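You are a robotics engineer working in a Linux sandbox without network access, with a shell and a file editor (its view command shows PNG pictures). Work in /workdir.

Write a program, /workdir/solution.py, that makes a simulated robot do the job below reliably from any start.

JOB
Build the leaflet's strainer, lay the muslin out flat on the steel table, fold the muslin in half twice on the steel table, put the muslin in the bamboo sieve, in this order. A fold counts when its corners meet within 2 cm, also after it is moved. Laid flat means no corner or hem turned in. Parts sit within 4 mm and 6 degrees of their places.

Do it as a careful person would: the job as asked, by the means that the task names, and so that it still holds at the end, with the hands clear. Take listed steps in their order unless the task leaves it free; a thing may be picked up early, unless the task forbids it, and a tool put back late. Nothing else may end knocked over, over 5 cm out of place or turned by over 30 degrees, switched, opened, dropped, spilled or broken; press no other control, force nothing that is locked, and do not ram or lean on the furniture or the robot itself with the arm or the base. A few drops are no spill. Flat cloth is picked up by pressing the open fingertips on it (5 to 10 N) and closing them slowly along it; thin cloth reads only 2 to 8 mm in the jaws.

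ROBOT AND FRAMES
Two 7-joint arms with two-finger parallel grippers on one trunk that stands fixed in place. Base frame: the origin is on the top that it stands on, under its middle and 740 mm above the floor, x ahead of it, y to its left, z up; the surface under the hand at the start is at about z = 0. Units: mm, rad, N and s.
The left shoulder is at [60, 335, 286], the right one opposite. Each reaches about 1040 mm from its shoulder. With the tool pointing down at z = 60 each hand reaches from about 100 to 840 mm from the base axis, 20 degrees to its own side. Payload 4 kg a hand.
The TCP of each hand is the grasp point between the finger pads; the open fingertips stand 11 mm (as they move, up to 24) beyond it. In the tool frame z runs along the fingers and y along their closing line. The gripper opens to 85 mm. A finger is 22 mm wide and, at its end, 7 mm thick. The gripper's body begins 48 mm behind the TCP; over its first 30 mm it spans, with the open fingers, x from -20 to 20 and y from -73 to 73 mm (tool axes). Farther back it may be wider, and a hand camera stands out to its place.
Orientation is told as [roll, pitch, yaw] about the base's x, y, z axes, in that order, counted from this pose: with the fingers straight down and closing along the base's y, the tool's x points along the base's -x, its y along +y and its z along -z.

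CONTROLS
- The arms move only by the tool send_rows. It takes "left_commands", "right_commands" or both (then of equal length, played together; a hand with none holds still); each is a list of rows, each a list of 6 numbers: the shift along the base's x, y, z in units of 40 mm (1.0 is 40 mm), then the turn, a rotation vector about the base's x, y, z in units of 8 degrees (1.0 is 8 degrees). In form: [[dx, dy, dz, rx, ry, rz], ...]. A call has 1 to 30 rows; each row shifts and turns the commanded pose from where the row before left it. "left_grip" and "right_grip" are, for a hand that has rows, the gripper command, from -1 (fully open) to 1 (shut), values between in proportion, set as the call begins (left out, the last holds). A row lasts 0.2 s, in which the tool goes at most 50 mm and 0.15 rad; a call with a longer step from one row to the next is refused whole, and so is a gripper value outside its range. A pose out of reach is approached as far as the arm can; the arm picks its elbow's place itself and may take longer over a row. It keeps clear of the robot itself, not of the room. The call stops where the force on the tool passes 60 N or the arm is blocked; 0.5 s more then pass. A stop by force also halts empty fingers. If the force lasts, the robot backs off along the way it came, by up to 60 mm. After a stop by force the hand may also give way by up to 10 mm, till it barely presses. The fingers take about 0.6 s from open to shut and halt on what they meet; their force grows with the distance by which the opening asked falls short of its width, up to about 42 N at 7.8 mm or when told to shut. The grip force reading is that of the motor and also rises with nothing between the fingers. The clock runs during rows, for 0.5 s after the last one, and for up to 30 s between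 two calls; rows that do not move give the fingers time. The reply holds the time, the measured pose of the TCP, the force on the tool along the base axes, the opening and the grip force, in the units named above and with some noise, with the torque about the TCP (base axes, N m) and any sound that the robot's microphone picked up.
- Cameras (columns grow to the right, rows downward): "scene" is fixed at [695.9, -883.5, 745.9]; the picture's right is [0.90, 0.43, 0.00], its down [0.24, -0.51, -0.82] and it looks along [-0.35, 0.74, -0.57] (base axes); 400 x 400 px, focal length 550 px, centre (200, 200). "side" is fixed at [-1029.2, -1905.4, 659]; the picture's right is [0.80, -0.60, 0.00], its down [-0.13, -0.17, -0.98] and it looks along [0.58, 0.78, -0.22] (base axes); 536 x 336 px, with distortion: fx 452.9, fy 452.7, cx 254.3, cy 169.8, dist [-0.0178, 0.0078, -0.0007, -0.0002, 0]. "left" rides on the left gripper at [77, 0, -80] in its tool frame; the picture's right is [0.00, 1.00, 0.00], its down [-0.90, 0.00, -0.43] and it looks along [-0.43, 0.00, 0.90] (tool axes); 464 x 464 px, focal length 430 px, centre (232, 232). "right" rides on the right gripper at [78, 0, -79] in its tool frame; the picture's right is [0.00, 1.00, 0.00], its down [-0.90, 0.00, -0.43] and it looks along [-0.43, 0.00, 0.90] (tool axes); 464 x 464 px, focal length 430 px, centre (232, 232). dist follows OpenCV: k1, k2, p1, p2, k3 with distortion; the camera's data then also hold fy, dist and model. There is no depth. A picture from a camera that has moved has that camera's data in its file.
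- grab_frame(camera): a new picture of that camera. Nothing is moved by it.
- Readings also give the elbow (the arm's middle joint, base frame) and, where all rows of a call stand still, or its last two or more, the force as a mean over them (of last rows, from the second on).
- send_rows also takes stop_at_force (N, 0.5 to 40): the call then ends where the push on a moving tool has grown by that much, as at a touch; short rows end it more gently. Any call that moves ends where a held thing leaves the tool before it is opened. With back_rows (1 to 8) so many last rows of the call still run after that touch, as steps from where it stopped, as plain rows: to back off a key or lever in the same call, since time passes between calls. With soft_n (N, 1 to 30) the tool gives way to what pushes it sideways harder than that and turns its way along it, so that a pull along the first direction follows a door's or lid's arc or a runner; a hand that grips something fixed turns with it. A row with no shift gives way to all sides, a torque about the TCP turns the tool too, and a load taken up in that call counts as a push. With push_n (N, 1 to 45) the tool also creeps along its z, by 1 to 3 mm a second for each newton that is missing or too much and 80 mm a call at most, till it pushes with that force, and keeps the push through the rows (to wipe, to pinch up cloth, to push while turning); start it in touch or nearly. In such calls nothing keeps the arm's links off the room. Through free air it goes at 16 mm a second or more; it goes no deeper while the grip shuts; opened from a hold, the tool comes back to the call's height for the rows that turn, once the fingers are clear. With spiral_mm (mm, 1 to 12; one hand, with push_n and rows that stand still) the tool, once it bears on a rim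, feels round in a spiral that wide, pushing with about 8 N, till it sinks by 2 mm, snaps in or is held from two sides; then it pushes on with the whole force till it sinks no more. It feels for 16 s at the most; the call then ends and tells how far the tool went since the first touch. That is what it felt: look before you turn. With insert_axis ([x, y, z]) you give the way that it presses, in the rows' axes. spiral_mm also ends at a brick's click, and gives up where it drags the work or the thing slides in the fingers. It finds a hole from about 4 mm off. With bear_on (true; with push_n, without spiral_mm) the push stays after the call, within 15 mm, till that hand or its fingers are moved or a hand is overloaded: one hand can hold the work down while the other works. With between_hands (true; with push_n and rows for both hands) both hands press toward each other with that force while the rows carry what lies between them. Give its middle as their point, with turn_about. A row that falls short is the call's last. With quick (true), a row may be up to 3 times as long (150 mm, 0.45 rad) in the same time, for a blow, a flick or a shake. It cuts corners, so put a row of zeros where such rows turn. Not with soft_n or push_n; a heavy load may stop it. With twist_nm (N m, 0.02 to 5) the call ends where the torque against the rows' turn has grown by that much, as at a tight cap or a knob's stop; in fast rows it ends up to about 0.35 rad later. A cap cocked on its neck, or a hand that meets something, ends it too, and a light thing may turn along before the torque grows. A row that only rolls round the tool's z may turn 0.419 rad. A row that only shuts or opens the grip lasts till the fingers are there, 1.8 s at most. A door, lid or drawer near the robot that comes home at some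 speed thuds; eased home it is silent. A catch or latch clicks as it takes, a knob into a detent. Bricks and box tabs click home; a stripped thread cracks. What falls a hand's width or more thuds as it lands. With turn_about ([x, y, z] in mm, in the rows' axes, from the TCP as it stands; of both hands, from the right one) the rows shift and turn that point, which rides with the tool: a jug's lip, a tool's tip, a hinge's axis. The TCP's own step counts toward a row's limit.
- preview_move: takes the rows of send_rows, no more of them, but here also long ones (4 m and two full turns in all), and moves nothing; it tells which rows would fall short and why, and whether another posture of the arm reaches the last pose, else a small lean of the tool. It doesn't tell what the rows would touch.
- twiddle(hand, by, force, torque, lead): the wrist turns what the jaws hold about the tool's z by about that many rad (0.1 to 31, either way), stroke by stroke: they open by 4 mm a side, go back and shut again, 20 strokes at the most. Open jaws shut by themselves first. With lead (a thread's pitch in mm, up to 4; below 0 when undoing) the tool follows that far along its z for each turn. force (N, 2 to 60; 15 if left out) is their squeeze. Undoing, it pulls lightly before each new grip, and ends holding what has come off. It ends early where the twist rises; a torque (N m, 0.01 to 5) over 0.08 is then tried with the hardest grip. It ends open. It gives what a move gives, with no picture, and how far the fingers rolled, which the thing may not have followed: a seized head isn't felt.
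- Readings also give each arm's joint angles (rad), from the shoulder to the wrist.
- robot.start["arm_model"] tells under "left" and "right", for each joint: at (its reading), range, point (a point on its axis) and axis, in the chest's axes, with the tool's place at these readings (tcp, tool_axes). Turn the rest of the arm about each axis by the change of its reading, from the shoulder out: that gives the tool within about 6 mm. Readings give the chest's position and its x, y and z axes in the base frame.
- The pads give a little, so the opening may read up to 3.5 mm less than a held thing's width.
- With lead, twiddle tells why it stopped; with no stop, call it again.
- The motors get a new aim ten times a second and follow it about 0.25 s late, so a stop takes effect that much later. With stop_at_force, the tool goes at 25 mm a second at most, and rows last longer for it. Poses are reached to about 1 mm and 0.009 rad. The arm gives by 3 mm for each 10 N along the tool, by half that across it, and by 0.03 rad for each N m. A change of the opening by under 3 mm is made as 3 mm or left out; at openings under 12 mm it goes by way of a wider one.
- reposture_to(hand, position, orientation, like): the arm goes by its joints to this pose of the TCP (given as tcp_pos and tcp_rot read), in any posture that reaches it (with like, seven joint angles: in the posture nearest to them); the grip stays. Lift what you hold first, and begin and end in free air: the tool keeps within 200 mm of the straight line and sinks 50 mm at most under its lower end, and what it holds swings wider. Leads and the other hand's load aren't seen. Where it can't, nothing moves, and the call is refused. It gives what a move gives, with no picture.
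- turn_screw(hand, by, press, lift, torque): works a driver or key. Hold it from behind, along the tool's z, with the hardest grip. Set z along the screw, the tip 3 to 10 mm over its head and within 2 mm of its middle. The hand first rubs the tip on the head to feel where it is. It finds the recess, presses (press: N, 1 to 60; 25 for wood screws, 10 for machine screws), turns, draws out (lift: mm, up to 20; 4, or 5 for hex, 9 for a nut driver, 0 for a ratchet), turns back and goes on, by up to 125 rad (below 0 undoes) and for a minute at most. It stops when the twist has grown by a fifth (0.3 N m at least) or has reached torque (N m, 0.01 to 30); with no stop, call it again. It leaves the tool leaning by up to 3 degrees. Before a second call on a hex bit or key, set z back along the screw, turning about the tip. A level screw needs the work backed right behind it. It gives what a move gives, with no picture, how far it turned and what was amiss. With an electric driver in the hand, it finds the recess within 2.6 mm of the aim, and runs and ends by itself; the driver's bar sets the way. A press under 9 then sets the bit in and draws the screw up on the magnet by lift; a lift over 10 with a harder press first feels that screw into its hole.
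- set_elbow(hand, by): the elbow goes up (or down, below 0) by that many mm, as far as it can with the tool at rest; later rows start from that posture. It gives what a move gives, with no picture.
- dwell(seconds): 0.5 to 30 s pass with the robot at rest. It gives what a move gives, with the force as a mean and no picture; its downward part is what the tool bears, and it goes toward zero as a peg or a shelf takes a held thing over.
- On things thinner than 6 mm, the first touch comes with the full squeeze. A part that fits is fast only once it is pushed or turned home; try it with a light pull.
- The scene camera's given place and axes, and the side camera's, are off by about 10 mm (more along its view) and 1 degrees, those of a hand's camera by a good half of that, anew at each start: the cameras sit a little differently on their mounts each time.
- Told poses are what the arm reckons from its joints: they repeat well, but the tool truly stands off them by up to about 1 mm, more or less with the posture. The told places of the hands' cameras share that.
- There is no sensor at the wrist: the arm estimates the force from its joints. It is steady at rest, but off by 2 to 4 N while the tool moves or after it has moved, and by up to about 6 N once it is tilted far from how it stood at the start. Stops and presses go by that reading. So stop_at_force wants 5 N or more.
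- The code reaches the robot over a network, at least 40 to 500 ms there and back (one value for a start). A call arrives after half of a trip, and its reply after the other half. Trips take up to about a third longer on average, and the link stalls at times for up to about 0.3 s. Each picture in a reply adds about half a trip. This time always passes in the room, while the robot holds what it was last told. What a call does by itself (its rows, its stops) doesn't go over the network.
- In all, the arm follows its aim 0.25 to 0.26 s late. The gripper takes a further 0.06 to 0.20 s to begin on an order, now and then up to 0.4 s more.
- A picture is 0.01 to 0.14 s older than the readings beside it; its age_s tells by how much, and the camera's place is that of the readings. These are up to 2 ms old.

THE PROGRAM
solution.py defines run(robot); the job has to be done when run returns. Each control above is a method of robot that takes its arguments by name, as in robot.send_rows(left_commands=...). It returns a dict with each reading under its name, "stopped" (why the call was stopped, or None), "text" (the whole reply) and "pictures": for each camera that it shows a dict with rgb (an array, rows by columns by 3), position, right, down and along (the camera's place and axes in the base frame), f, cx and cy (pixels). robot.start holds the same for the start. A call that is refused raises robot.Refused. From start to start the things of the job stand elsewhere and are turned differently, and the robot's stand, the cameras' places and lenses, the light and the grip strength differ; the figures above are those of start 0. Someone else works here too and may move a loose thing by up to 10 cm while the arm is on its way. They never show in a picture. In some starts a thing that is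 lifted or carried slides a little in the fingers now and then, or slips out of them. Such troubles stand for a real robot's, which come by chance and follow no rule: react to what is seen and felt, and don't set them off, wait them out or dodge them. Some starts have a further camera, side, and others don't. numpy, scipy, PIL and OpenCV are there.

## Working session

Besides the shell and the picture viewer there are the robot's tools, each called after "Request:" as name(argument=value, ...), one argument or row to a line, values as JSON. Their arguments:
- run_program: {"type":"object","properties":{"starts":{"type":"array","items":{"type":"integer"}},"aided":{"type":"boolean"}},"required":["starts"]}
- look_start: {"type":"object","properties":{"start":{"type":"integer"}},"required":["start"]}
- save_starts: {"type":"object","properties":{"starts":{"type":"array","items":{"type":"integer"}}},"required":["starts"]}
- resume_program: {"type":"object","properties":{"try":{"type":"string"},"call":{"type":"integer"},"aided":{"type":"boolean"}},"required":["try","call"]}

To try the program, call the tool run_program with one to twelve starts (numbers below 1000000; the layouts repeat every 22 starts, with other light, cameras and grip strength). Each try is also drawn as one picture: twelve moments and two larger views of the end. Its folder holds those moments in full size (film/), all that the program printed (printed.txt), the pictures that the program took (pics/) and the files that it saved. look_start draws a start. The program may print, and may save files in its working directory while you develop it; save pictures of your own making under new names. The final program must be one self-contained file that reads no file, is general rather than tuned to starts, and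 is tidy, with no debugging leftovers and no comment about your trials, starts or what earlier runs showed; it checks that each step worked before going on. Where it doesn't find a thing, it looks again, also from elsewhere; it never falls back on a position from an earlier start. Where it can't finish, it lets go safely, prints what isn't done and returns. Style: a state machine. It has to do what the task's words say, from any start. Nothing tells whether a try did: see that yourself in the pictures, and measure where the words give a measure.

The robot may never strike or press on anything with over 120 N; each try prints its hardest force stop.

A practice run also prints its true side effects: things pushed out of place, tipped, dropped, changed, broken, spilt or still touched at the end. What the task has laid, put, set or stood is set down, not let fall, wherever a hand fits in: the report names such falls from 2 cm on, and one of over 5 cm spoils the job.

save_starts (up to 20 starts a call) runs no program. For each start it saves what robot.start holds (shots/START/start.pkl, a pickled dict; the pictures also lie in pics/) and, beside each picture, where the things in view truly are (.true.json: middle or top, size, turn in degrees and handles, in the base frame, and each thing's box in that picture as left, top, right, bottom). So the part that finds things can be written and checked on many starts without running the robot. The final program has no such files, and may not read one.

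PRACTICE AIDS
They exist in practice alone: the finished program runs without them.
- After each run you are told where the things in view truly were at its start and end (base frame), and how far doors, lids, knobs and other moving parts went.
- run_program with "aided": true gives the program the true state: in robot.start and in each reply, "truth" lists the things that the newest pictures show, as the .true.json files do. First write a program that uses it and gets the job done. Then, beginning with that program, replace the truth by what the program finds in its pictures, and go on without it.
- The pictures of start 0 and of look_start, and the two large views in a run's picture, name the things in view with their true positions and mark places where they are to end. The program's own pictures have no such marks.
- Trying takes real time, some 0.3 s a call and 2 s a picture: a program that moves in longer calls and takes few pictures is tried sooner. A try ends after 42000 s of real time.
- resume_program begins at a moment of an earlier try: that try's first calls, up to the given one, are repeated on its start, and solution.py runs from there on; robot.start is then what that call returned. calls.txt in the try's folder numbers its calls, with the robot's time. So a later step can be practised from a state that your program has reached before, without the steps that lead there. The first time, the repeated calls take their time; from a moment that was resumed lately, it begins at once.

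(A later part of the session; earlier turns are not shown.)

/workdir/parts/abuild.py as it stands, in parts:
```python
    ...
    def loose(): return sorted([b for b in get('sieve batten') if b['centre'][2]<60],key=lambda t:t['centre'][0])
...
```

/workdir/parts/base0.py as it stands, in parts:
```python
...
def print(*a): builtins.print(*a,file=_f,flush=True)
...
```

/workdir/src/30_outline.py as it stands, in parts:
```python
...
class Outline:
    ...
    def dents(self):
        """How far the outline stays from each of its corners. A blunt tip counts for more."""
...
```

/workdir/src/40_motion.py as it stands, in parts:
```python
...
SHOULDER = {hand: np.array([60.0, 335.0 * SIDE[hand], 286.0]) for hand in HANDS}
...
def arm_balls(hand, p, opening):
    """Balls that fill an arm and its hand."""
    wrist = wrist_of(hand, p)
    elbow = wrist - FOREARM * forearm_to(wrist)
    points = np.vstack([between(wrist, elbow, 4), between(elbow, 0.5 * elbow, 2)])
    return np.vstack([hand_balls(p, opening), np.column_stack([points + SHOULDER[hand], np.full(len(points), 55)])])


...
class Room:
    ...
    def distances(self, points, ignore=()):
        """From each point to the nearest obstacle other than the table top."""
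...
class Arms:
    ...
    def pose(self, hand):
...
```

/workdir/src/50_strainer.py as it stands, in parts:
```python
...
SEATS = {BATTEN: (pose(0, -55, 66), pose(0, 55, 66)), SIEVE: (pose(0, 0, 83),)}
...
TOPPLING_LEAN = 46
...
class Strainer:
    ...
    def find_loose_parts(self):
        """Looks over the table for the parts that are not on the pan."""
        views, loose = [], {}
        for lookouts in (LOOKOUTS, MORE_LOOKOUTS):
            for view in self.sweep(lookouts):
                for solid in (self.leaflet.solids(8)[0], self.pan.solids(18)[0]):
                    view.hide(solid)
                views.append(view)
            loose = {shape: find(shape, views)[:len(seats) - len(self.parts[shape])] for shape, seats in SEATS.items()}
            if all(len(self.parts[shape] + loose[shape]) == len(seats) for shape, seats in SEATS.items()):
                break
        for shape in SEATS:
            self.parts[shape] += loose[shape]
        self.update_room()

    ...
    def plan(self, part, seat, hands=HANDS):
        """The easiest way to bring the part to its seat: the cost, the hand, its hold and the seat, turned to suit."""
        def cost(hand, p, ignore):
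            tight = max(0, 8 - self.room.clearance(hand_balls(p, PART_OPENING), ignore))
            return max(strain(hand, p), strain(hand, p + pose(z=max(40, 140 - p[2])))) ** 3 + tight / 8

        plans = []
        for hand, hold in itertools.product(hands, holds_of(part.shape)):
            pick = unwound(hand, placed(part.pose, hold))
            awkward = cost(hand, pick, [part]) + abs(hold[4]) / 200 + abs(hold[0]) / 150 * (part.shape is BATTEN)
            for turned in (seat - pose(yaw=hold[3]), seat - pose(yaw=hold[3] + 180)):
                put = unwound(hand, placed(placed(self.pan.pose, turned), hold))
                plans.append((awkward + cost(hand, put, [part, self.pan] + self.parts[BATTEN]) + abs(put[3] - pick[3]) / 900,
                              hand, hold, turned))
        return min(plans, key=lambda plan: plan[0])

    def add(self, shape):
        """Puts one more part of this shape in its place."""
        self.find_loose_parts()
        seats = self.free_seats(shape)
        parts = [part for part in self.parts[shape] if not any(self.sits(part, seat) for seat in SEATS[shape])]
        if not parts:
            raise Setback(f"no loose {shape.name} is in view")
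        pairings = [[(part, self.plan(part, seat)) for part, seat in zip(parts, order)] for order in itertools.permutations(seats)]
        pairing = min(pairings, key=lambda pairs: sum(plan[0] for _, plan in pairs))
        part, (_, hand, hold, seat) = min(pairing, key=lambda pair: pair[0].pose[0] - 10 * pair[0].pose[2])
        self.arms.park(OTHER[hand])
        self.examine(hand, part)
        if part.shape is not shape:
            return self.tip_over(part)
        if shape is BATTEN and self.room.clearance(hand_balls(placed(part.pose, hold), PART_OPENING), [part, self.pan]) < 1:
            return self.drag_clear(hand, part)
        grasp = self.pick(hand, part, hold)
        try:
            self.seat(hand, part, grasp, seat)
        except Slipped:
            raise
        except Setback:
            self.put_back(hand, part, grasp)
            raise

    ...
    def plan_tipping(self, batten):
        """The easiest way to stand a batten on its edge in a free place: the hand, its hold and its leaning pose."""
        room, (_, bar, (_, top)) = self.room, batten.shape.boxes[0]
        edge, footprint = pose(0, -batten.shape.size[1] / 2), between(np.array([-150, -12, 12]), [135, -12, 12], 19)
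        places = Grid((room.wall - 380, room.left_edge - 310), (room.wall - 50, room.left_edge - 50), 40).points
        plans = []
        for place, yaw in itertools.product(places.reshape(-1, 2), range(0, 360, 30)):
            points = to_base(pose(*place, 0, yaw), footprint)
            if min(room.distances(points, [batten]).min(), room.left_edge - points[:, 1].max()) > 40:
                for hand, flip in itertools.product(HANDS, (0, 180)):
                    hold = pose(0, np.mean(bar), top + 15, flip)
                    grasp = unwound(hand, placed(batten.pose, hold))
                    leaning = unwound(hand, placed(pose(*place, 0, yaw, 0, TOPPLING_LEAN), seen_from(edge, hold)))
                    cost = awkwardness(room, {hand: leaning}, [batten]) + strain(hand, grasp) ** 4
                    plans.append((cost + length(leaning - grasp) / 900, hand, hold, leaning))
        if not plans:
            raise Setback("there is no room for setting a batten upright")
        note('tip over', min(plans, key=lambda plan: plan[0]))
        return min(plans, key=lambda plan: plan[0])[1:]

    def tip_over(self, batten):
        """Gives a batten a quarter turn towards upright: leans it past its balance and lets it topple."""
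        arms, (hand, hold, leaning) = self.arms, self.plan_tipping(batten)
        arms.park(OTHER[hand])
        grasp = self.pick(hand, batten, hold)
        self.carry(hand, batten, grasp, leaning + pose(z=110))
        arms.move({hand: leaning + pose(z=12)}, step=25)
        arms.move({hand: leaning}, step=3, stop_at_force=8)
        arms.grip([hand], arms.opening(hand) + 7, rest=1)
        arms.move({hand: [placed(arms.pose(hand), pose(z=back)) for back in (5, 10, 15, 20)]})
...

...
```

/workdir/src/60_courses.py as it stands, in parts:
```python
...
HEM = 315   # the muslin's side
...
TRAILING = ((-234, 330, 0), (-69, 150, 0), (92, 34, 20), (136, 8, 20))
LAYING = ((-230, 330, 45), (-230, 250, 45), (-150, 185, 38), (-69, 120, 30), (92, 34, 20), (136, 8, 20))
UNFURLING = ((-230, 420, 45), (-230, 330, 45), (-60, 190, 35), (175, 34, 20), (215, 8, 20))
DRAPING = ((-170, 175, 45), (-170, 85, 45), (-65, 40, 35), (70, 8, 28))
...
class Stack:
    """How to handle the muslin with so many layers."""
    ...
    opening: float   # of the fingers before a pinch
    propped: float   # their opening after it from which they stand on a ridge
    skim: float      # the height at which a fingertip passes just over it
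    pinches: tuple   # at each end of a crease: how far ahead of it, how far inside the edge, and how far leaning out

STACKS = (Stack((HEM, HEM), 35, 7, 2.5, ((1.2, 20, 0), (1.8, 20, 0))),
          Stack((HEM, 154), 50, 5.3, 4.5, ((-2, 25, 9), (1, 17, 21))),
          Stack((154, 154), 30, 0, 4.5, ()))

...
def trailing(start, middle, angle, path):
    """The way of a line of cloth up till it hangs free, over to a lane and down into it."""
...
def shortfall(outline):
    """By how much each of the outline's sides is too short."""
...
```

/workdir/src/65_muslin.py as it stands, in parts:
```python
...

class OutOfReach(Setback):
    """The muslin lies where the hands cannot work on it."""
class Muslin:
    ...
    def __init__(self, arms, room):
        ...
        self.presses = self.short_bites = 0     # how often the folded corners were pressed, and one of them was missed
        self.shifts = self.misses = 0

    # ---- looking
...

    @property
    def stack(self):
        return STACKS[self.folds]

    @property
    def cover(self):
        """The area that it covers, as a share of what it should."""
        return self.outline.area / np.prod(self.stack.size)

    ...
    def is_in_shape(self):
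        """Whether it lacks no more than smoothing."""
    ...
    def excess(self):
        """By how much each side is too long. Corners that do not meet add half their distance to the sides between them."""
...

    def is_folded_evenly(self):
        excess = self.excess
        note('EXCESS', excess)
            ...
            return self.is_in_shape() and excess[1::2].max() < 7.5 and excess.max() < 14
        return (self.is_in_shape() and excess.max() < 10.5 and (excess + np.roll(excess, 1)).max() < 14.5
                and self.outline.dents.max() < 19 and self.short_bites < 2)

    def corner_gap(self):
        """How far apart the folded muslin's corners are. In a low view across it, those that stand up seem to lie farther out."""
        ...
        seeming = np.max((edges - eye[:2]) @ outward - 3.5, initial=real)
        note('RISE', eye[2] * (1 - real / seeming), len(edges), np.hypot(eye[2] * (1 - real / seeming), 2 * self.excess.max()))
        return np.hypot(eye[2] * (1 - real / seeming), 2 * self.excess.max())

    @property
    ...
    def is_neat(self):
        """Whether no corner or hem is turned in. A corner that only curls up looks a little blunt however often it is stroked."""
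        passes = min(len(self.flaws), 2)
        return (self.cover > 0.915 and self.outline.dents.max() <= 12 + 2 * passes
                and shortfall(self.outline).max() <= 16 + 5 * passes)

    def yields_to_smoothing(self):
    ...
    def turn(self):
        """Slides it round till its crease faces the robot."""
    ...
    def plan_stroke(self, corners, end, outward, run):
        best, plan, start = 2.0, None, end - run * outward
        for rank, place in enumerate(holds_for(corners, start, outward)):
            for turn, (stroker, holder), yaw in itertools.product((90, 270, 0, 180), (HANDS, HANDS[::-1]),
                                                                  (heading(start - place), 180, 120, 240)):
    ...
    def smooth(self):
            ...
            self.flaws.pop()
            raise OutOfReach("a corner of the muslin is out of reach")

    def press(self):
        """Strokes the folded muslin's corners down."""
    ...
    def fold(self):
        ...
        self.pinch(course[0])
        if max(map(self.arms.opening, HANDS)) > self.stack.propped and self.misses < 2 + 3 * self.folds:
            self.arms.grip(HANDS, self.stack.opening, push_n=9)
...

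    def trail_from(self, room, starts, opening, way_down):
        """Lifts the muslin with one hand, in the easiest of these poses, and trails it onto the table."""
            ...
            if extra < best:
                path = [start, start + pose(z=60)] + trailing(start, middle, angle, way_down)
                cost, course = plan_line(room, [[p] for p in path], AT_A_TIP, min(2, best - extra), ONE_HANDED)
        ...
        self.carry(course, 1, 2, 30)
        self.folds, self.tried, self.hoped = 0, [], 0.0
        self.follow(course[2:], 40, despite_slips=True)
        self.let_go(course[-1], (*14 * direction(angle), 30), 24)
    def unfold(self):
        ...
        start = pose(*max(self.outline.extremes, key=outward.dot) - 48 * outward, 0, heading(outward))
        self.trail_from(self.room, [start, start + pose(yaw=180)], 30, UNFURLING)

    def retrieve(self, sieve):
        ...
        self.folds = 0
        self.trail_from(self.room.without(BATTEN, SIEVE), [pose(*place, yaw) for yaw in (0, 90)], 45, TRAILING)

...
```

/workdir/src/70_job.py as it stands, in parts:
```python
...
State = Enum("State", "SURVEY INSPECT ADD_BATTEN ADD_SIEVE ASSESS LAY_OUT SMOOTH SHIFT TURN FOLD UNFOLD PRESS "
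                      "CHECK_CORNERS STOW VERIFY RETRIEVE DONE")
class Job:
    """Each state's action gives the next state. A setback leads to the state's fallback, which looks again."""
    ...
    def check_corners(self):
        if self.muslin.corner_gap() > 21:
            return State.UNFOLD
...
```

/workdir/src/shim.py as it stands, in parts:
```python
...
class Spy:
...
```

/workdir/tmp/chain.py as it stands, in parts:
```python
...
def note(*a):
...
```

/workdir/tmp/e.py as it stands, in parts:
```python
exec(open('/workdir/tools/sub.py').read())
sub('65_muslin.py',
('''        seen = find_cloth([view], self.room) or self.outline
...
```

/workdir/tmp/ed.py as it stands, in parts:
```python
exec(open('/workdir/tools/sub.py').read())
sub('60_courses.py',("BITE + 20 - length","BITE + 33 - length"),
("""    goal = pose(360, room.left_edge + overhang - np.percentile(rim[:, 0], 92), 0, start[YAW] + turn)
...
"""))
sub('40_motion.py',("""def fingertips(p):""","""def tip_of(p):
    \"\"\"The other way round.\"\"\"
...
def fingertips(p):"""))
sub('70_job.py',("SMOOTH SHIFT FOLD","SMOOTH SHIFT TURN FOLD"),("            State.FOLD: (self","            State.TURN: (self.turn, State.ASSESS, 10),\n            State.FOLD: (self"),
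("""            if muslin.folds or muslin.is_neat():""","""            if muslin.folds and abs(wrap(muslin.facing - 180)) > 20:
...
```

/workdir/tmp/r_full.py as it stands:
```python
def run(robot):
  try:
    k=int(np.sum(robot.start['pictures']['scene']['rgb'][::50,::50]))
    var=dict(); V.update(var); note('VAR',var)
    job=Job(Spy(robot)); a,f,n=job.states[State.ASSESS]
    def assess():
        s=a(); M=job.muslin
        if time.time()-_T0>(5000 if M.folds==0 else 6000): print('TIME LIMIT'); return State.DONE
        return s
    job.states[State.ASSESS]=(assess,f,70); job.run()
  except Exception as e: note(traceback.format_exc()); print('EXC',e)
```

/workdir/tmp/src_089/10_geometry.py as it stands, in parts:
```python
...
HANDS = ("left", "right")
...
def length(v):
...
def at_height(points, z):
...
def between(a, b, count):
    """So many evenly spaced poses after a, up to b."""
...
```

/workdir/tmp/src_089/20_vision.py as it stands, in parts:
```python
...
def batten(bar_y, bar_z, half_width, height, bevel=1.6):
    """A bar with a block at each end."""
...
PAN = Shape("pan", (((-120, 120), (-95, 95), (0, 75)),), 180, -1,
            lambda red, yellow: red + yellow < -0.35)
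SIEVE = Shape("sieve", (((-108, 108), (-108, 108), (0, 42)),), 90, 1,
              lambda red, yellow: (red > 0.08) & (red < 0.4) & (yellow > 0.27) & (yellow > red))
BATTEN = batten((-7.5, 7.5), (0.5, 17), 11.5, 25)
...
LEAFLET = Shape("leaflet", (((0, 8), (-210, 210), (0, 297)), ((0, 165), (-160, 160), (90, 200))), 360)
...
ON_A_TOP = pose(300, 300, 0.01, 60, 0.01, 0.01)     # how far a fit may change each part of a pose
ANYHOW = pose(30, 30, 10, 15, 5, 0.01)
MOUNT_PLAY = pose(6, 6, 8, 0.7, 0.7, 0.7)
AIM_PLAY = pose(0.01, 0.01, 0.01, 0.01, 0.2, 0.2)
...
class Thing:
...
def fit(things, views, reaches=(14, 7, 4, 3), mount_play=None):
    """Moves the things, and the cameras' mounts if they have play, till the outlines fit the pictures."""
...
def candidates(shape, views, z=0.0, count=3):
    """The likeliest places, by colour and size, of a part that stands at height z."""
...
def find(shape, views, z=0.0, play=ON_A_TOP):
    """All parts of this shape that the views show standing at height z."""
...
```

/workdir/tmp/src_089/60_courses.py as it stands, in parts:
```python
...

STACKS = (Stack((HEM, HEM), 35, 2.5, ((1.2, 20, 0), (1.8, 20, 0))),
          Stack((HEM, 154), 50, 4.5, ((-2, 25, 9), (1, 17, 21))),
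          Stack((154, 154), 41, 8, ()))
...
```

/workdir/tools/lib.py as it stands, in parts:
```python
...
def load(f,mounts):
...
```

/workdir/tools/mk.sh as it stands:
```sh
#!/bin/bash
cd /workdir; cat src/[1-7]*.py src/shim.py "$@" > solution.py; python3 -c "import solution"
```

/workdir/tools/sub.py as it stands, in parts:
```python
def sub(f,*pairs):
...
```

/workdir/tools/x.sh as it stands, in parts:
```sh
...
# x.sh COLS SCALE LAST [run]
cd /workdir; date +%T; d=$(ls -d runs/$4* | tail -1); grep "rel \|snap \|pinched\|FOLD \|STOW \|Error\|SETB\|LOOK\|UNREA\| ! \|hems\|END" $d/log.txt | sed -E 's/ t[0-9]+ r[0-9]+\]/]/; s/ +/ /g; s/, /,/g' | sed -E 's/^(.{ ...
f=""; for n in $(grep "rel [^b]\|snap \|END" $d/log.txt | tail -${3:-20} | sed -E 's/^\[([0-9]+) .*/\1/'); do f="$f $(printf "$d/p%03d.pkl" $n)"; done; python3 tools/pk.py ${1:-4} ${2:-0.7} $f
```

```bash
cd /workdir; python3 - <<'E'
exec(open('/workdir/tools/lib.py').read())
DS=pickle.load(open('/workdir/tmp/ds.pk','rb'))
for k in (1,0):
    R=[]
    for key,s in DS.items():
        if s['k']==k and key[0][:3]>='079':
            C=s['C1']; D=length((C[:,None]-C)[...,:2])
            g=D.max() if k else np.sort(D,axis=1)[:,1].max()
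            R.append((max(s['g']),s['g'],round(g),key[0][-3:]))
    print(k,' '.join(f"{r[1][0]},{r[1][1]}:{r[2]}({r[3]})" for r in sorted(R)))
E
cat tmp/chain.py; grep "LOOK\|GRASP" runs/092_start186/log.txt | cut -c1-230 | head -30
```

```text
1 2.7,2.7:16(162) 2.8,2.4:24(157) 2.9,2.9:27(167) 2.7,3.0:14(159) 3.0,2.7:5(159) 3.2,2.8:15(181) 3.2,2.9:17(176) 3.5,3.2:5(147) 3.5,3.3:19(163) 3.5,3.5:7(178) 2.9,3.6:11(182) 3.6,3.1:43(168) 3.6,3.2:20(175) 3.6,3.2:36(166) 3.6,3.3:16(171) 2.8,3.7:15(179) 3.7,3.7:12(151) 3.9,2.7:45(158) 3.6,4.0:11(182) 4.0,2.8:19(154) 4.0,3.5:46(150) 4.0,4.0:20(177) 3.1,4.1:13(180) 3.1,4.1:14(160) 4.1,2.4:9(169) 3.1,4.4:16(180) 3.7,4.4:39(180) 4.4,3.2:9(184) 4.4,3.6:13(165) 4.0,4.5:29(176) 3.8,4.8:3(196) 4.8,2.3:31(187) 4.8,3.5:6(188) 3.2,5.1:14(148) 5.2,2.8:18(170) 5.2,3.1:17(161) 6.0,3.2:15(153) 4.5,8.1:22(142) 8.3,3.6:26(146) 8.7,3.5:19(149) 8.7,4.3:23(144)
0 1.5,1.5:6(159) 1.5,1.5:27(163) 1.6,1.6:4(175) 1.6,1.6:4(188) 1.6,1.6:6(155) 1.6,1.6:6(161) 1.6,1.6:9(154) 1.6,1.6:10(196) 1.8,1.8:8(183) 1.6,1.9:6(178) 1.9,1.6:12(147) 1.9,1.9:8(159) 1.9,1.9:9(176) 1.9,1.9:11(151) 1.9,1.9:12(177) 1.5,2.0:3(184) 1.5,2.0:28(150) 1.6,2.0:6(165) 1.6,2.0:8(182) 2.0,1.7:11(180) 2.0,1.7:13(171) 2.0,2.0:5(180) 2.0,2.0:9(180) 2.0,2.0:11(181) 2.0,2.0:13(160) 2.0,2.0:22(156) 2.1,1.6:14(187) 2.1,1.6:22(187) 2.1,2.1:8(173) 2.1,2.1:11(179) 1.4,2.2:9(146) 1.4,2.2:19(166) 2.3,2.0:11(182) 1.5,2.4:9(163) 1.6,3.1:14(168) 3.1,2.0:12(158) 1.9,3.5:11(148) 1.9,3.7:21(144) 2.0,3.9:14(142) 4.0,1.9:13(176) 4.1,1.9:5(169) 1.6,4.4:17(157) 1.5,5.5:19(167) 2.0,5.5:12(149) 6.1,2.9:36(176) 6.4,2.0:14(153) 6.4,2.4:29(176) 5.9,7.3:11(167) 1.6,7.6:11(162) 2.0,8.0:9(170)
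__name__='x'
exec(open('/workdir/tmp/lay.py').read())
V=dict(flip=0,edge=.5,on=1); out=[]
def note(*a):
    if a[0] in('FOLD',): out.append(f'F{a[2]:.2f}')
    if a[0] in('SLIDE','UNFOLD'): out.append(f'{a[0][0]}{a[1]:.2f}')
def snap(*a): pass
def rect(c,size,yaw=0):
    K=np.array([(-1,-1),(1,-1),(1,1),(-1,1),(-1,-1)])*np.array(size)/2
    P=np.vstack([between(a,b,int(length(b-a)/2)) for a,b in zip(K,K[1:])])
    return Outline(np.float32(to_base(pose(*c,0,yaw),at_height(P,0))[:,:2]),[])
class FA(Arms):
    def __init__(s,room): s.room=room; s.P=dict(PARKED); s.readings={'stopped':None}
    def pose(s,h): return s.P[h].copy()
    def opening(s,h): return 2
    def force(s,h): return np.zeros(3)
    def play(s,paths,*a,**k): s.P.update({h:p[-1] for h,p in paths.items()}); return False
    def travel(s,goals,opening=None): s.move(s.route(goals,opening))
    def look(s,h): return None
def put(M,size,yaw=1): M.outline=rect(M.place,size,yaw); out.append(str(M.place.round().astype(int).tolist()))
if len(sys.argv)>1:
  for k in eval(sys.argv[1]):
    room=rooms[k]; M=Muslin(FA(room),room); M.check_edges=lambda *a:None; out=[]; t=time.time(); M.facing=270
    try:
        put(M,(312,312)); M.fold(); put(M,(312,155)); M.turn(); put(M,(155,312)); M.fold(); put(M,(155,155))
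        corner=M.loose_corner; path=slide_to_edge(room,M.outline,corner)
        out.append('stow' if plan_stowing(room,to_base(path[-1],to_local(path[0],at_height(corner,0))),room.things[2].pose) else 'NOSTOW')
        M.glance(M.place); M.unfold(); M.glance(M.place); M.slide_along(path)
    except Setback as e: out.append(str(e))
    print(k,*out,round(time.time()-t),flush=True)
[120 t266 r305] LOOK 4 0.21 [142.4 108.1 202.8 142.2] [ 7.3  6.6 37.1 11. ] [373.  -50.5] [([[486, -92, 1], [465, 6, 2], [295, -72, 1], [323, -144, 1]], 56.0, 0.24, [77, 100, 171, 187, 192, 207])]
[120 t266 r315] GRASP 45 False  270 [310. 248.]
[136 t317 r576] LOOK 2 0.84 [288.5 249.  320.4 316.9] [21.5 14.4  7.5 10.2] [320.9 224.8] [([[161, 114, 12], [214, 392, 1], [514, 311, 1], [418, 108, 27]], 32.0, 0.85, [226, 258, 283, 311, 351, 404])]
[136 t317 r577] GRASP 0 False  270 [290. 248.]
[151 t360 r743] LOOK 2 0.92 [313.9 301.  299.6 297.7] [ 8.2 18.9 14.1  8.5] [294.4 245.5] [([[434, 97, 16], [149, 90, 1], [137, 396, 1], [439, 379, 2]], 16.0, 0.92, [282, 285, 302, 306, 409, 422])]
[186 t474 r1102] LOOK 2 0.91 [311.  298.4 298.8 299.8] [11.6 12.9 17.7  8.5] [294.7 241.6] [([[455, 100, 15], [158, 82, 1], [137, 391, 1], [434, 377, 2]], 15.0, 0.91, [278, 297, 298, 310, 404, 431])]
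[226 t584 r1416] LOOK 6 0.89 [309.  288.  297.4 298.5] [ 7.9 15.  13.2  8.6] [341.7 294.2] [([[486, 161, 18], [194, 138, 12], [192, 440, 1], [484, 438, 2]], 18.0, 0.9, [277, 292, 293, 302, 406, 417])]
[236 t604 r1450] LOOK 2 0.91 [300.2 300.8 302.8 310.6] [15.7 22.7  8.7  6.4] [290.4 253.2] [([[437, 121, 18], [143, 95, 12], [139, 397, 1], [433, 397, 2]], 18.0, 0.91, [276, 294, 295, 302, 407, 419])]
[236 t604 r1453] GRASP 0 True quick 60 [320 190]
[249 t634 r1548] LOOK 2 0.91 [301.6 294.2 313.8 299.8] [ 7.5 20.2 17.   6.5] [325.6 191.8] [([[515, 253, 7], [267, 401, 10], [122, 138, 3], [385, 0, 10]], 16.0, 0.92, [284, 289, 297, 300, 409, 418])]
[272 t706 r1776] LOOK 2 0.88 [292.1 306.3 301.2 288.5] [20.4 14.8  7.9 10.4] [354.9 199.8] [([[544, 294, 4], [285, 397, 11], [156, 125, 3], [444, 29, 7]], 14.0, 0.89, [279, 283, 301, 304, 401, 423])]
[314 t823 r2089] LOOK 6 0.88 [282.3 289.9 310.3 300.1] [ 7.5 20.  13.2  7.5] [373.2 161.1] [([[568, 244, 3], [299, 360, 11], [178, 81, 3], [467, -22, 8]], 21.0, 0.9, [285, 293, 304, 307, 417, 423])]
[314 t823 r2090] GRASP 0 True  270 [290. 248.]
[329 t868 r2344] LOOK 2 0.91 [293.5 294.4 313.9 301.5] [ 8.  17.3  8.3  7.3] [293.1 233.8] [([[143, 77, 6], [129, 374, 8], [442, 382, 1], [414, 117, 12]], 18.0, 0.9, [267, 274, 297, 313, 384, 427])]
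[355 t951 r2617] LOOK 2 0.92 [300.3 293.9 308.2 305.4] [ 8.5 16.9  7.9  8. ] [295.5 226.3] [([[149, 66, 11], [137, 373, 8], [447, 374, 1], [432, 69, 18]], 20.0, 0.93, [283, 306, 307, 310, 424, 429])]
[374 t1005 r2837] LOOK 2 0.76 [241.5 296.5 325.8 246.8] [20.6 21.9  9.  18.4] [309.3 215.6] [([[213, 51, 11], [152, 353, 6], [463, 326, 1], [396, 29, 1]], 33.0, 0.77, [185, 304, 308, 312, 372, 406])]
[374 t1005 r2839] GRASP 0 False  270 [290. 248.]
[388 t1039 r2974] LOOK 2 0.92 [294.5 302.  306.1 311.3] [13.9 15.8  8.3  9.1] [294.9 243.5] [([[431, 87, 13], [148, 91, 3], [148, 399, 1], [449, 368, 20]], 21.0, 0.92, [282, 283, 303, 308, 409, 421])]
[415 t1118 r3184] LOOK 2 0.9 [302.6 306.7 295.6 295.9] [ 8.7  8.9 10.3  8.3] [319.6 236.6] [([[481, 95, 13], [188, 77, 7], [165, 385, 1], [458, 372, 22]], 22.0, 0.91, [278, 294, 294, 309, 400, 429])]
[439 t1204 r3350] LOOK 2 0.9 [304.2 303.  294.9 291.7] [10.5  8.5 12.7  9.6] [321.8 235.9] [([[481, 94, 13], [187, 77, 1], [170, 384, 1], [469, 375, 21]], 21.0, 0.9, [281, 295, 300, 307, 411, 425])]
[439 t1204 r3354] GRASP 0 True  270 [310. 248.]
[456 t1252 r3502] LOOK 2 0.92 [314.1 297.5 304.6 296.2] [11.5  9.6  8.  10.6] [316.6 239.4] [([[159, 90, 3], [454, 81, 9], [474, 380, 3], [170, 386, 4]], 19.0, 0.92, [295, 296, 300, 304, 417, 428])]
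[481 t1331 r3701] LOOK 2 0.92 [314.1 296.9 301.2 295.2] [ 9.   8.2  8.  18. ] [314.2 238.2] [([[149, 90, 1], [455, 73, 4], [470, 381, 3], [161, 381, 2]], 12.0, 0.92, [291, 306, 308, 309, 426, 433])]
[513 t1439 r3973] LOOK 2 0.92 [313.8 297.  298.4 297.2] [ 9.   8.3  8.7 17.3] [311.7 236.1] [([[145, 89, 1], [453, 71, 4], [469, 377, 3], [160, 380, 2]], 12.0, 0.92, [291, 306, 309, 309, 426, 434])]
[513 t1439 r3976] GRASP 0 True  270 [310. 248.]
[529 t1489 r4265] LOOK 2 0.92 [311.5 297.8 301.2 303.1] [ 6.9  9.9 14.4  8.7] [311.5 235.8] [([[464, 80, 15], [161, 81, 8], [160, 389, 1], [463, 366, 21]], 21.0, 0.93, [286, 303, 305, 308, 415, 434])]
[549 t1550 r4468] LOOK 2 0.9 [308.2 294.5 299.2 297.9] [ 6.9  8.6 20.2  8.1] [313.  233.3] [([[469, 81, 8], [164, 83, 8], [167, 390, 1], [447, 362, 24]], 24.0, 0.9, [282, 282, 305, 307, 398, 432])]
[578 t1642 r4796] LOOK 2 0.9 [309.8 298.9 298.5 294.4] [ 7.1  8.9 15.1  8.6] [333.4 261.1] [([[495, 126, 4], [189, 98, 7], [182, 407, 1], [465, 412, 21]], 21.0, 0.91, [284, 288, 307, 309, 418, 421])]
[578 t1642 r4800] GRASP 0 True quick 60 [320 190]
[591 t1674 r4929] LOOK 2 0.91 [296.5 294.7 315.2 299.8] [ 8.3 16.5  6.5  8. ] [320.9 196.7] [([[533, 241, 11], [265, 402, 11], [116, 143, 3], [360, 17, 1]], 14.0, 0.91, [275, 283, 299, 313, 397, 428])]
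```

```bash
cd /workdir; grep "LOOK\|GRASP" runs/092_start187/log.txt | sed -E 's/ t[0-9]+ r[0-9]+//; s/\[\(\[\[.*\]\], ([0-9.]+), /top \1 /' | cut -c1-170 | sed -n 5,36p
```

```text
[147] LOOK 2 0.88 [304.6 315.9 313.8 261.8] [14.3 15.2 10.1 10.3] [309.5 219.1] top 27.0 0.87, [223, 287, 303, 304, 369, 415])]
[179] LOOK 2 0.94 [306.3 309.6 304.9 303.8] [21.8  7.3  9.3 11. ] [306.2 207. ] top 19.0 0.94, [266, 288, 305, 309, 395, 429])]
[187] LOOK 2 0.95 [311.4 306.3 303.1 306.6] [22.5  8.3 10.1 10.9] [307.4 203.7] top 11.0 0.95, [274, 291, 306, 307, 404, 428])]
[187] GRASP 0 True  270 [350. 248.]
[203] LOOK 2 0.96 [317.  309.  300.4 310.8] [13.8  9.6  9.6  7.6] [349.7 251.1] top 12.0 0.96, [289, 301, 302, 306, 415, 432])]
[218] LOOK 2 0.96 [311.4 313.7 310.2 297.4] [ 8.2 12.7  8.6  8.6] [351.9 248.9] top 12.0 0.95, [301, 301, 306, 311, 431, 431])]
[233] LOOK 2 0.48 [310.7 148.2 318.8 160.6] [11.9  9.4 10.2  8.1] [402. 322.] top 18.0 0.49, [13, 23, 304, 305, 316, 317])]
[244] LOOK 2 0.5 [315.3 163.6 310.  154.6] [10.   8.1 12.7  8.2] [357.7 197. ] top 18.0 0.5, [12, 22, 302, 304, 313, 315])]
[257] LOOK 2 0.49 [315.8 168.5 303.1 149. ] [ 9.9  7.8 12.4  9.1] [355.9 194.6] top 21.0 0.49, [13, 24, 302, 302, 313, 314])]
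[271] LOOK 2 0.21 [ 94.5 138.2 295.5 149.5] [ 9.9 27.2 22.  47.1] [356.5 166.2] top 47.0 0.22, [27, 36, 40, 60, 62, 89])]
[271] GRASP 45 False  270 [330. 248.]
[285] LOOK 2 0.51 [232.2 331.6 270.1 185.2] [ 17.9 101.1  18.    8.4] [349.3 187.1] top 29.0 0.52, [34, 149, 181, 266, 268, 292])]
[285] GRASP 0 False  270 [370. 248.]
[300] LOOK 2 0.88 [301.5 274.4 307.6 299.9] [15.7 17.5 10.   7.8] [373.2 247.8] top 21.0 0.88, [269, 285, 303, 305, 404, 416])]
[331] LOOK 2 0.87 [273.9 296.7 296.1 300.5] [11.9 10.6 10.3  8.3] [353.5 213.5] top 20.0 0.87, [279, 298, 304, 306, 417, 423])]
[368] LOOK 2 0.86 [268.9 295.2 297.5 295.8] [ 8.6 13.   9.7 11.6] [359.9 186.1] top 22.0 0.86, [276, 300, 305, 307, 415, 424])]
[368] GRASP 0 True quick 60 [340 170]
[383] LOOK 2 0.87 [299.2 296.3 281.2 300.2] [10.9 13.2  8.7 11. ] [346.8 166.7] top 20.0 0.87, [275, 288, 297, 306, 397, 427])]
[415] LOOK 2 0.9 [296.2 292.1 304.6 302.2] [ 9.2 13.1 10.5 11.2] [342.8 166.3] top 14.0 0.9, [294, 296, 300, 303, 418, 425])]
[445] LOOK 2 0.91 [298.3 297.2 296.1 305. ] [ 8.3 11.8  9.6 11.3] [344.7 163.3] top 14.0 0.91, [288, 302, 303, 307, 420, 429])]
[445] GRASP 0 True  270 [330. 248.]
[460] LOOK 2 0.9 [317.2 300.  281.5 304.3] [ 8.4 11.3  9.6 12. ] [327.2 145.5] top 19.0 0.89, [284, 284, 304, 307, 405, 427])]
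[476] LOOK 2 0.91 [311.3 293.8 294.7 301.9] [ 7.9 12.4  9.2  7.7] [326.3 140.7] top 16.0 0.91, [290, 299, 300, 305, 417, 427])]
[507] LOOK 2 0.91 [304.9 296.3 298.  305.2] [ 9.5 12.1  8.9  8.8] [324.2 136.4] top 15.0 0.92, [293, 298, 299, 307, 418, 429])]
[542] LOOK 4 0.91 [304.5 302.3 300.9 294.4] [8.1 9.2 9.5 8. ] [309.4 138.4] top 14.0 0.91, [294, 301, 304, 306, 413, 440])]
[542] GRASP 0 True  270 [370. 248.]
[560] LOOK 2 0.93 [309.5 291.3 305.6 313.6] [ 6.2 10.4  7.9  9.1] [385.4 232.4] top 12.0 0.93, [294, 297, 310, 312, 413, 444])]
[575] LOOK 2 0.94 [307.9 294.7 306.2 312.1] [ 6.1 10.   8.5  8.9] [386.  231.3] top 12.0 0.94, [298, 309, 310, 312, 426, 443])]
[590] LOOK 2 0.48 [308.  151.6 320.3 154. ] [14.5  7.4  6.8  6.2] [395.5 320.4] top 20.0 0.49, [9, 15, 300, 308, 313, 321])]
[600] LOOK 2 0.49 [316.3 154.2 312.8 155. ] [ 6.8  7.  10.   7.3] [359.9 199.1] top 20.0 0.49, [9, 15, 296, 304, 309, 317])]
[617] LOOK 2 0.24 [154.1 163.2 151.7 151.3] [10.9 10.  10.1  8.2] [399.4 314.6] top 25.0 0.26, [9, 14, 17, 21, 25, 32])]
[633] LOOK 2 0.6 [415.7 265.7 265.8 228.8] [79.8 32.  81.1 23.2] [329.8 228.1] top 23.0 0.6, [35, 129, 150, 224, 241, 369])]
```

```bash
cd /workdir; cp -r src tmp/src_092; cat tools/sub.py; python3 - <<'E'
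exec(open('/workdir/tools/sub.py').read())
sub('60_courses.py',
("UNFURLING = ((-230, 420, 45), (-230, 330, 45), (-60, 190, 35), (175, 34, 20), (215, 8, 20))",
 "UNFURLING = ((-110, 420, 45), (-110, 350, 45), (0, 190, 35), (175, 34, 20), (215, 8, 20))"),
("""    propped: float   # their opening after it from which they stand on a ridge
""",""),
("Stack((HEM, HEM), 35, 7, 2.5,","Stack((HEM, HEM), 35, 2.5,"),
("Stack((HEM, 154), 50, 5.3, 4.5,","Stack((HEM, 154), 50, 4.5,"),
("Stack((154, 154), 30, 0, 4.5, ()))","Stack((154, 154), 30, 4.5, ()))\nPROPPED = 5.8   # the opening from which shut fingers stand on a ridge of cloth"),
)
sub('65_muslin.py',
("self.stack.propped","PROPPED"),
("        self.shifts = self.misses = 0\n","        self.smoothings = self.shifts = self.misses = 0\n"),
("""        passes = min(len(self.flaws), 2)
        return (self.cover > 0.915 and self.outline.dents.max() <= 12 + 2 * passes
                and shortfall(self.outline).max() <= 16 + 5 * passes)
""","""        cover, dent, short = NEATNESS[min(self.smoothings, len(NEATNESS) - 1)]
        return self.cover > cover and self.outline.dents.max() <= dent and shortfall(self.outline).max() <= short
"""),
('''"""Whether no corner or hem is turned in. A corner that only curls up looks a little blunt however often it is stroked."""''',
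 '''"""Whether no corner or hem is turned in."""'''),
("""class OutOfReach(Setback):""","""# The least cover, the deepest dent and the greatest shortfall of flat cloth that has been smoothed so many times.
# Corners that only curl up look a little blunt, and creases draw it in, however often it is stroked.
NEATNESS = ((0.915, 12.5, 16), (0.915, 14, 21), (0.905, 16, 26), (0.895, 16, 26), (0.895, 16, 26), (0.885, 17, 30))


class OutOfReach(Setback):"""),
("""            raise OutOfReach("a corner of the muslin is out of reach")
""","""            raise OutOfReach("a corner of the muslin is out of reach")
        self.smoothings += 1
"""),
("""    def is_folded_evenly(self):
""","""    @property
    def fanning(self):
        \"\"\"How far one corner is drawn out, as it is by layers that fan out there.\"\"\"
        pairs = self.excess + np.roll(self.excess, 1)
        return (pairs - np.roll(pairs, 2) / 2).max()

    def is_folded_evenly(self):
"""),
("""        return (self.is_in_shape() and excess.max() < 10.5 and (excess + np.roll(excess, 1)).max() < 14.5
                and self.outline.dents.max() < 19 and self.short_bites < 2)""",
"""        return (self.is_in_shape() and excess.max() < 12.5 and self.fanning < 14
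                and self.outline.dents.max() < 19 and self.short_bites < 2)"""),
("""        note('RISE', eye[2] * (1 - real / seeming), len(edges), np.hypot(eye[2] * (1 - real / seeming), 2 * self.excess.max()))
        return np.hypot(eye[2] * (1 - real / seeming), 2 * self.excess.max())
""","""        note('RISE', eye[2] * (1 - real / seeming), len(edges), np.hypot(eye[2] * (1 - real / seeming), 6 + 0.7 * self.fanning))
        return np.hypot(eye[2] * (1 - real / seeming), 6 + 0.7 * self.fanning)
"""),
("""        best, plan, start = 2.0, None, end - run * outward
""","""        best, plan, start = 2.0, None, end - run * outward
        run *= (self.room.distances(at_height(between(start, end, 30), 10)) > 28).cumprod().mean()
"""),
("def trail_from(self, room, starts, opening, way_down):","def trail_from(self, room, starts, opening):"),
("trailing(start, middle, angle, way_down)","trailing(start, middle, angle, UNFURLING)"),
("pose(yaw=180)], 30, UNFURLING)","pose(yaw=180)], 30)"),
("(0, 90)], 45, TRAILING)","(0, 90)], 45)"),
("        self.folds, self.tried, self.hoped = 0, [], 0.0\n","        self.folds, self.smoothings, self.tried, self.hoped = 0, 1, [], 0.0\n"),
)
sub('70_job.py',("corner_gap() > 21:","corner_gap() > 20.5:"))
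sub('40_motion.py',("np.column_stack([points + SHOULDER[hand], np.full(len(points), 55)])","np.column_stack([points + SHOULDER[hand], (60, 66, 72, 76, 62, 55)])"),
('''"""Balls that fill an arm and its hand."""''','''"""Balls that fill an arm and its hand, with room for the elbow to drift."""'''))
sub('20_vision.py',("ANYHOW = pose(30, 30, 10, 15, 5, 0.01)","ANYHOW = pose(30, 30, 10, 15, 5, 0.01)\nLEANING = pose(60, 60, 30, 30, 20, 0.01)"))
sub('50_strainer.py',
('''"""Looks over the table for the parts that are not on the pan."""''','''"""Looks over the table for the parts that are not on the pan and, where none lies flat, for one that leans on something."""'''),
("""        for shape in SEATS:
            self.parts[shape] += loose[shape]
""","""        for shape, seats in SEATS.items():
            if len(self.parts[shape]) < len(seats):
                self.parts[shape] += loose[shape] or find(shape, views, 10, LEANING + pose(roll=20 * (shape is SIEVE)))[:1]
"""),
("""        if part.shape is not shape:
            return self.tip_over(part)
""","""        if part.shape is not shape or shape is BATTEN and 3 < part.pose[2] < 60:
            return self.tip_over(part)
"""),
("""        plans = []
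        for place, yaw in itertools.product(places""","""        plans, lean = [], TOPPLING_LEAN * (batten.shape is not BATTEN)
        for place, yaw in itertools.product(places"""),
("pose(*place, 0, yaw, 0, TOPPLING_LEAN)","pose(*place, 0, yaw, 0, lean)"),
('''"""Gives a batten a quarter turn towards upright: leans it past its balance and lets it topple."""''',
 '''"""Lays a batten in a free place. One that is not upright is leant past its balance there, and topples by a quarter turn."""'''),
)
E
tools/mk.sh tmp/r_full.py; (time timeout 550 python3 tmp/chain.py "1,20,5,7") > tmp/c1.txt 2>&1 & cd /workdir; sleep 3; timeout 550 python3 tmp/chain.py "0,3,10,13,16"; wait; cat tmp/c1.txt
```

```text
def sub(f,*pairs):
    f='/workdir/src/'+f; s=open(f).read()
    for a,b in pairs:
        assert s.count(a)==1,(f,s.count(a),a)
        s=s.replace(a,b)
    open(f,'w').write(s)
def cut(f,a,b,new):
    f='/workdir/src/'+f; s=open(f).read(); i=s.index(a); j=s.index(b,i) if b else len(s); open(f,'w').write(s[:i]+new+s[j:])
0 [330, 200] F0.05 [400, 275] S0.00 [380, 200] F0.14 [400, 275] stow U-1.41 S0.00 2
3 [290, 200] F0.48 [370, 275] S0.00 [360, 160] F0.16 [370, 275] stow U-0.94 S0.00 3
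10 [290, 248] F0.18 [400, 323] S0.00 [360, 160] F0.16 [430, 323] stow U-0.90 S0.00 2
13 [330, 248] F0.29 [430, 323] S0.00 [380, 200] F0.38 [370, 323] stow U-1.44 S0.00 3
16 [330, 248] F0.29 [430, 323] S0.00 [380, 200] F0.38 [370, 323] stow U-1.54 S0.00 3
1 [290, 299] F1.97 [370, 374] S0.11 [380, 260] F0.35 [370, 374] stow U-0.66 S0.00 7
20 [250, 140] F1.25 [310, 275] S0.00 [380, 200] F0.90 [310, 275] stow U2.48 S0.02 9
5 [310, 248] F0.32 [400, 323] S0.00 [360, 160] F0.16 [430, 323] stow U-0.94 S0.00 3
7 [310, 248] F0.38 [370, 323] S0.00 [380, 220] F0.27 [400, 323] stow U-1.24 S0.00 2

real	0m24.218s
user	0m23.982s
sys	0m0.246s
```

```bash
cd /workdir; cat > tmp/r_build.py <<'E'
def run(robot):
  try:
    job=Job(Spy(robot)); a,f,n=job.states[State.ASSESS]
    job.states[State.ASSESS]=(a,f,0); job.run()
  except Exception as e: note(traceback.format_exc()); print('EXC',e)
E
tools/mk.sh tmp/r_build.py
```

```text
(no output)
```

Request:
resume_program(
  try="092_start185",
  call=116,
  aided=true,
)

```text
start 185: the program ran to its end; ended at 358 s after 61 calls; force stops 0; side effects: none; picture: runs/093_start185/film.png
truly, at the start (base frame, mm): sieve batten middle [465.0, 250.0, 13.0], turned -90.0 degrees; sieve batten middle [602.0, 236.0, 13.0], turned 137.0 degrees; bamboo sieve middle [283.0, 208.0, 21.0], turned 72.0 degrees; muslin middle [299.0, -77.0, 16.0], its own corners [[401.0, -110.0, 1.0], [358.0, -21.0, 2.0], [204.0, -40.0, 4.0], [217.0, -161.0, 1.0]], 21% lying open; steel table top [320.0, -54.0, 0.0], turned 90.0 degrees; bamboo sieve top [283.0, 208.0, 4.0], turned -108.0 degrees; strainer leaflet middle [620.0, -113.0, 133.0], turned -93.0 degrees; light switch rocker middle [734.0, 150.0, 453.0], turned to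 7.0 degrees (shut -7.0, open 7.0); blue syrup pan middle [340.0, -370.0, 38.0], turned 0.0 degrees
truly, at the end (base frame, mm): sieve batten middle [340.0, -425.0, 79.0], turned 0.0 degrees; sieve batten middle [423.0, 176.0, 41.0], turned -178.0 degrees; bamboo sieve middle [283.0, 208.0, 21.0], turned 72.0 degrees; muslin middle [299.0, -77.0, 16.0], its own corners [[401.0, -110.0, 1.0], [358.0, -21.0, 2.0], [204.0, -40.0, 4.0], [217.0, -161.0, 1.0]], 21% lying open; steel table top [320.0, -54.0, 0.0], turned 90.0 degrees; bamboo sieve top [283.0, 208.0, 4.0], turned -108.0 degrees; blue syrup pan middle [340.0, -370.0, 38.0], turned 0.0 degrees
truly, parts that move: light switch rocker turns from -7 (shut) to 7 (open) degrees: 7 at the start, 7 to 7 on the way, 7 at the end
SURVEY: the pictures of the pan and the sieve do not agree
SURVEY: the pictures of the pan and the sieve do not agree
SURVEY: the pictures of the pan and the sieve do not agree
Not done: building the strainer, laying the muslin out flat, folding the muslin twice, putting the muslin in the sieve.
```

```bash
cd /workdir; cat runs/093_start185/log.txt | cut -c1-200 | head; cat > tmp/e4.py <<'E'
exec(open('/workdir/tools/lib.py').read())
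d='runs/093_start185'; fs=sorted(glob.glob(d+'/p*.pkl'))[:10]; print(fs)
mounts={h:pose() for h in HANDS}; vs=[load(f,mounts) for f in fs]
marks=candidates(SIEVE,vs[:4],count=1)+candidates(PAN,vs[:4],count=1); print([m.pose for m in marks])
fit(marks,vs,(26,20,14,7,4,3),MOUNT_PLAY); print([(m.pose,m.seen,m.match) for m in marks],mounts, pickle.load(open('runs/092_start185/p122.pkl','rb'))['mounts'])
d='runs/092_start185'; fs=sorted(glob.glob(d+'/p*.pkl'))[:10]
mounts={h:pose() for h in HANDS}; vs=[load(f,mounts) for f in fs]
marks=candidates(SIEVE,vs[:4],count=1)+candidates(PAN,vs[:4],count=1); print([m.pose for m in marks])
fit(marks,vs,(26,20,14,7,4,3),MOUNT_PLAY); print([(m.pose,m.seen,m.match) for m in marks],mounts)
E
python3 tmp/e4.py
```

```text
[0 t0 r221] STATE SURVEY
[1 t236 r224]    ! reposture_to []
[2 t238 r226]    ! reposture_to []
[16 t262 r251]    ! reposture_to []
[18 t262 r254] SETBACK the pictures of the pan and the sieve do not agree
[20 t274 r264]    ! reposture_to []
[20 t274 r264] STATE SURVEY
[21 t276 r265]    ! reposture_to []
[22 t278 r267]    ! reposture_to []
[36 t301 r291]    ! reposture_to []
['runs/093_start185/p004.pkl', 'runs/093_start185/p005.pkl', 'runs/093_start185/p007.pkl', 'runs/093_start185/p008.pkl', 'runs/093_start185/p010.pkl', 'runs/093_start185/p011.pkl', 'runs/093_start185/p013.pkl', 'runs/093_start185/p014.pkl', 'runs/093_start185/p017.pkl', 'runs/093_start185/p018.pkl']
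[array([290., 208.,   0.,  72.,   0.,   0.]), array([ 341., -329.,    0.,    0.,    0.,    0.])]
[(array([283. , 208.8,   0. ,  71.8,  -0. ,  -0. ]), np.float64(5.054120534893995), np.float64(0.9701700858549608)), (array([ 339.8, -321.1,    0. ,    0.3,    0. ,   -0. ]), np.float64(4.193978376572233), np.float64(0.5087225099584576))] {'left': array([ 2.7,  3. , -8.6, -0.2,  0.3,  0. ]), 'right': array([-1.9, -3.8,  1.7,  0.2, -0.1,  0.2])} {'left': array([ 3.3,  2.9, -8.6, -0.4,  0.2,  0. ]), 'right': array([-0.7, -1.8,  1.1,  0.3, -0.2,  0.6])}
[array([290., 208.,   0.,  72.,   0.,   0.]), array([ 341., -371.,    0.,    0.,    0.,    0.])]
[(array([283.1, 209. ,   0. ,  71.9,  -0. ,  -0. ]), np.float64(5.086869302044596), np.float64(0.9959467097594408)), (array([ 339.9, -369.5,   -0. ,    0. ,    0. ,   -0. ]), np.float64(4.058197899661314), np.float64(0.9080989933495406))] {'left': array([ 3.3,  2.9, -8.6, -0.4,  0.2,  0. ]), 'right': array([-0.7, -1.8,  1.1,  0.3, -0.2,  0.6])}
```

```bash
cd /workdir; python3 - <<'E'
import pickle
r=pickle.load(open('/workdir/runs/092_start185/p122.pkl','rb'))
open('/workdir/tmp/r_b2.py','w').write(f'''
def run(robot):
  try:
    job=Job(Spy(robot)); a,f,n=job.states[State.ASSESS]
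    job.states[State.ASSESS]=(a,f,0)
    def survey():
        A,S,R=job.arms,job.strainer,job.room
        A.mounts={{h:np.array(v) for h,v in { {h:v.tolist() for h,v in r['mounts'].items()} }.items()}}
        A.casts={{h:np.array(v) for h,v in { {h:v.tolist() for h,v in r['casts'].items()} }.items()}}
        S.pan=Thing(PAN,pose(340,-370)); S.leaflet=Thing(LEAFLET,pose(524,-110,0,-3,26)); R.wall,R.right_edge,R.left_edge=724,-500,398
        R.things=[S.leaflet,S.pan]; return State.INSPECT
    job.states[State.SURVEY]=(survey,State.SURVEY,1); job.run()
  except Exception as e: note(traceback.format_exc()); print('EXC',e)
''')
E
tools/mk.sh tmp/r_b2.py
```

```text
(no output)
```

Request:
resume_program(
  try="092_start185",
  call=116,
  aided=true,
)

```text
start 185: the program ran to its end; ended at 554 s after 174 calls; force stops 0; side effects: none; picture: runs/094_start185/film.png
truly, at the start (base frame, mm): sieve batten middle [465.0, 250.0, 13.0], turned -90.0 degrees; sieve batten middle [602.0, 236.0, 13.0], turned 137.0 degrees; bamboo sieve middle [283.0, 208.0, 21.0], turned 72.0 degrees; muslin middle [299.0, -77.0, 16.0], its own corners [[401.0, -110.0, 1.0], [358.0, -21.0, 2.0], [204.0, -40.0, 4.0], [217.0, -161.0, 1.0]], 21% lying open; steel table top [320.0, -54.0, 0.0], turned 90.0 degrees; bamboo sieve top [283.0, 208.0, 4.0], turned -108.0 degrees; strainer leaflet middle [620.0, -113.0, 133.0], turned -93.0 degrees; light switch rocker middle [734.0, 150.0, 453.0], turned to 7.0 degrees (shut -7.0, open 7.0); blue syrup pan middle [340.0, -370.0, 38.0], turned 0.0 degrees
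truly, at the end (base frame, mm): sieve batten middle [340.0, -425.0, 79.0], turned 0.0 degrees; sieve batten middle [340.0, -315.0, 79.0], turned 180.0 degrees; bamboo sieve middle [340.0, -369.0, 104.0], turned 90.0 degrees; muslin middle [299.0, -77.0, 16.0], its own corners [[401.0, -110.0, 1.0], [358.0, -21.0, 2.0], [204.0, -40.0, 4.0], [217.0, -161.0, 1.0]], 21% lying open; steel table top [320.0, -54.0, 0.0], turned 90.0 degrees; bamboo sieve top [340.0, -369.0, 87.0], turned -180.0 degrees; blue syrup pan middle [340.0, -370.0, 38.0], turned 0.0 degrees; light switch rocker middle [734.0, 150.0, 453.0], turned to 7.0 degrees (shut -7.0, open 7.0)
truly, parts that move: light switch rocker turns from -7 (shut) to 7 (open) degrees: 7 at the start, 7 to 7 on the way, 7 at the end
ADD_BATTEN: stopped in row 4 (left hand): the held thing left the tool; the commanded pose is now the measured one
ADD_BATTEN: stopped in row 5 (left hand): the held thing left the tool; the commanded pose is now the measured one
Not done: laying the muslin out flat, folding the muslin twice, putting the muslin in the sieve.
```

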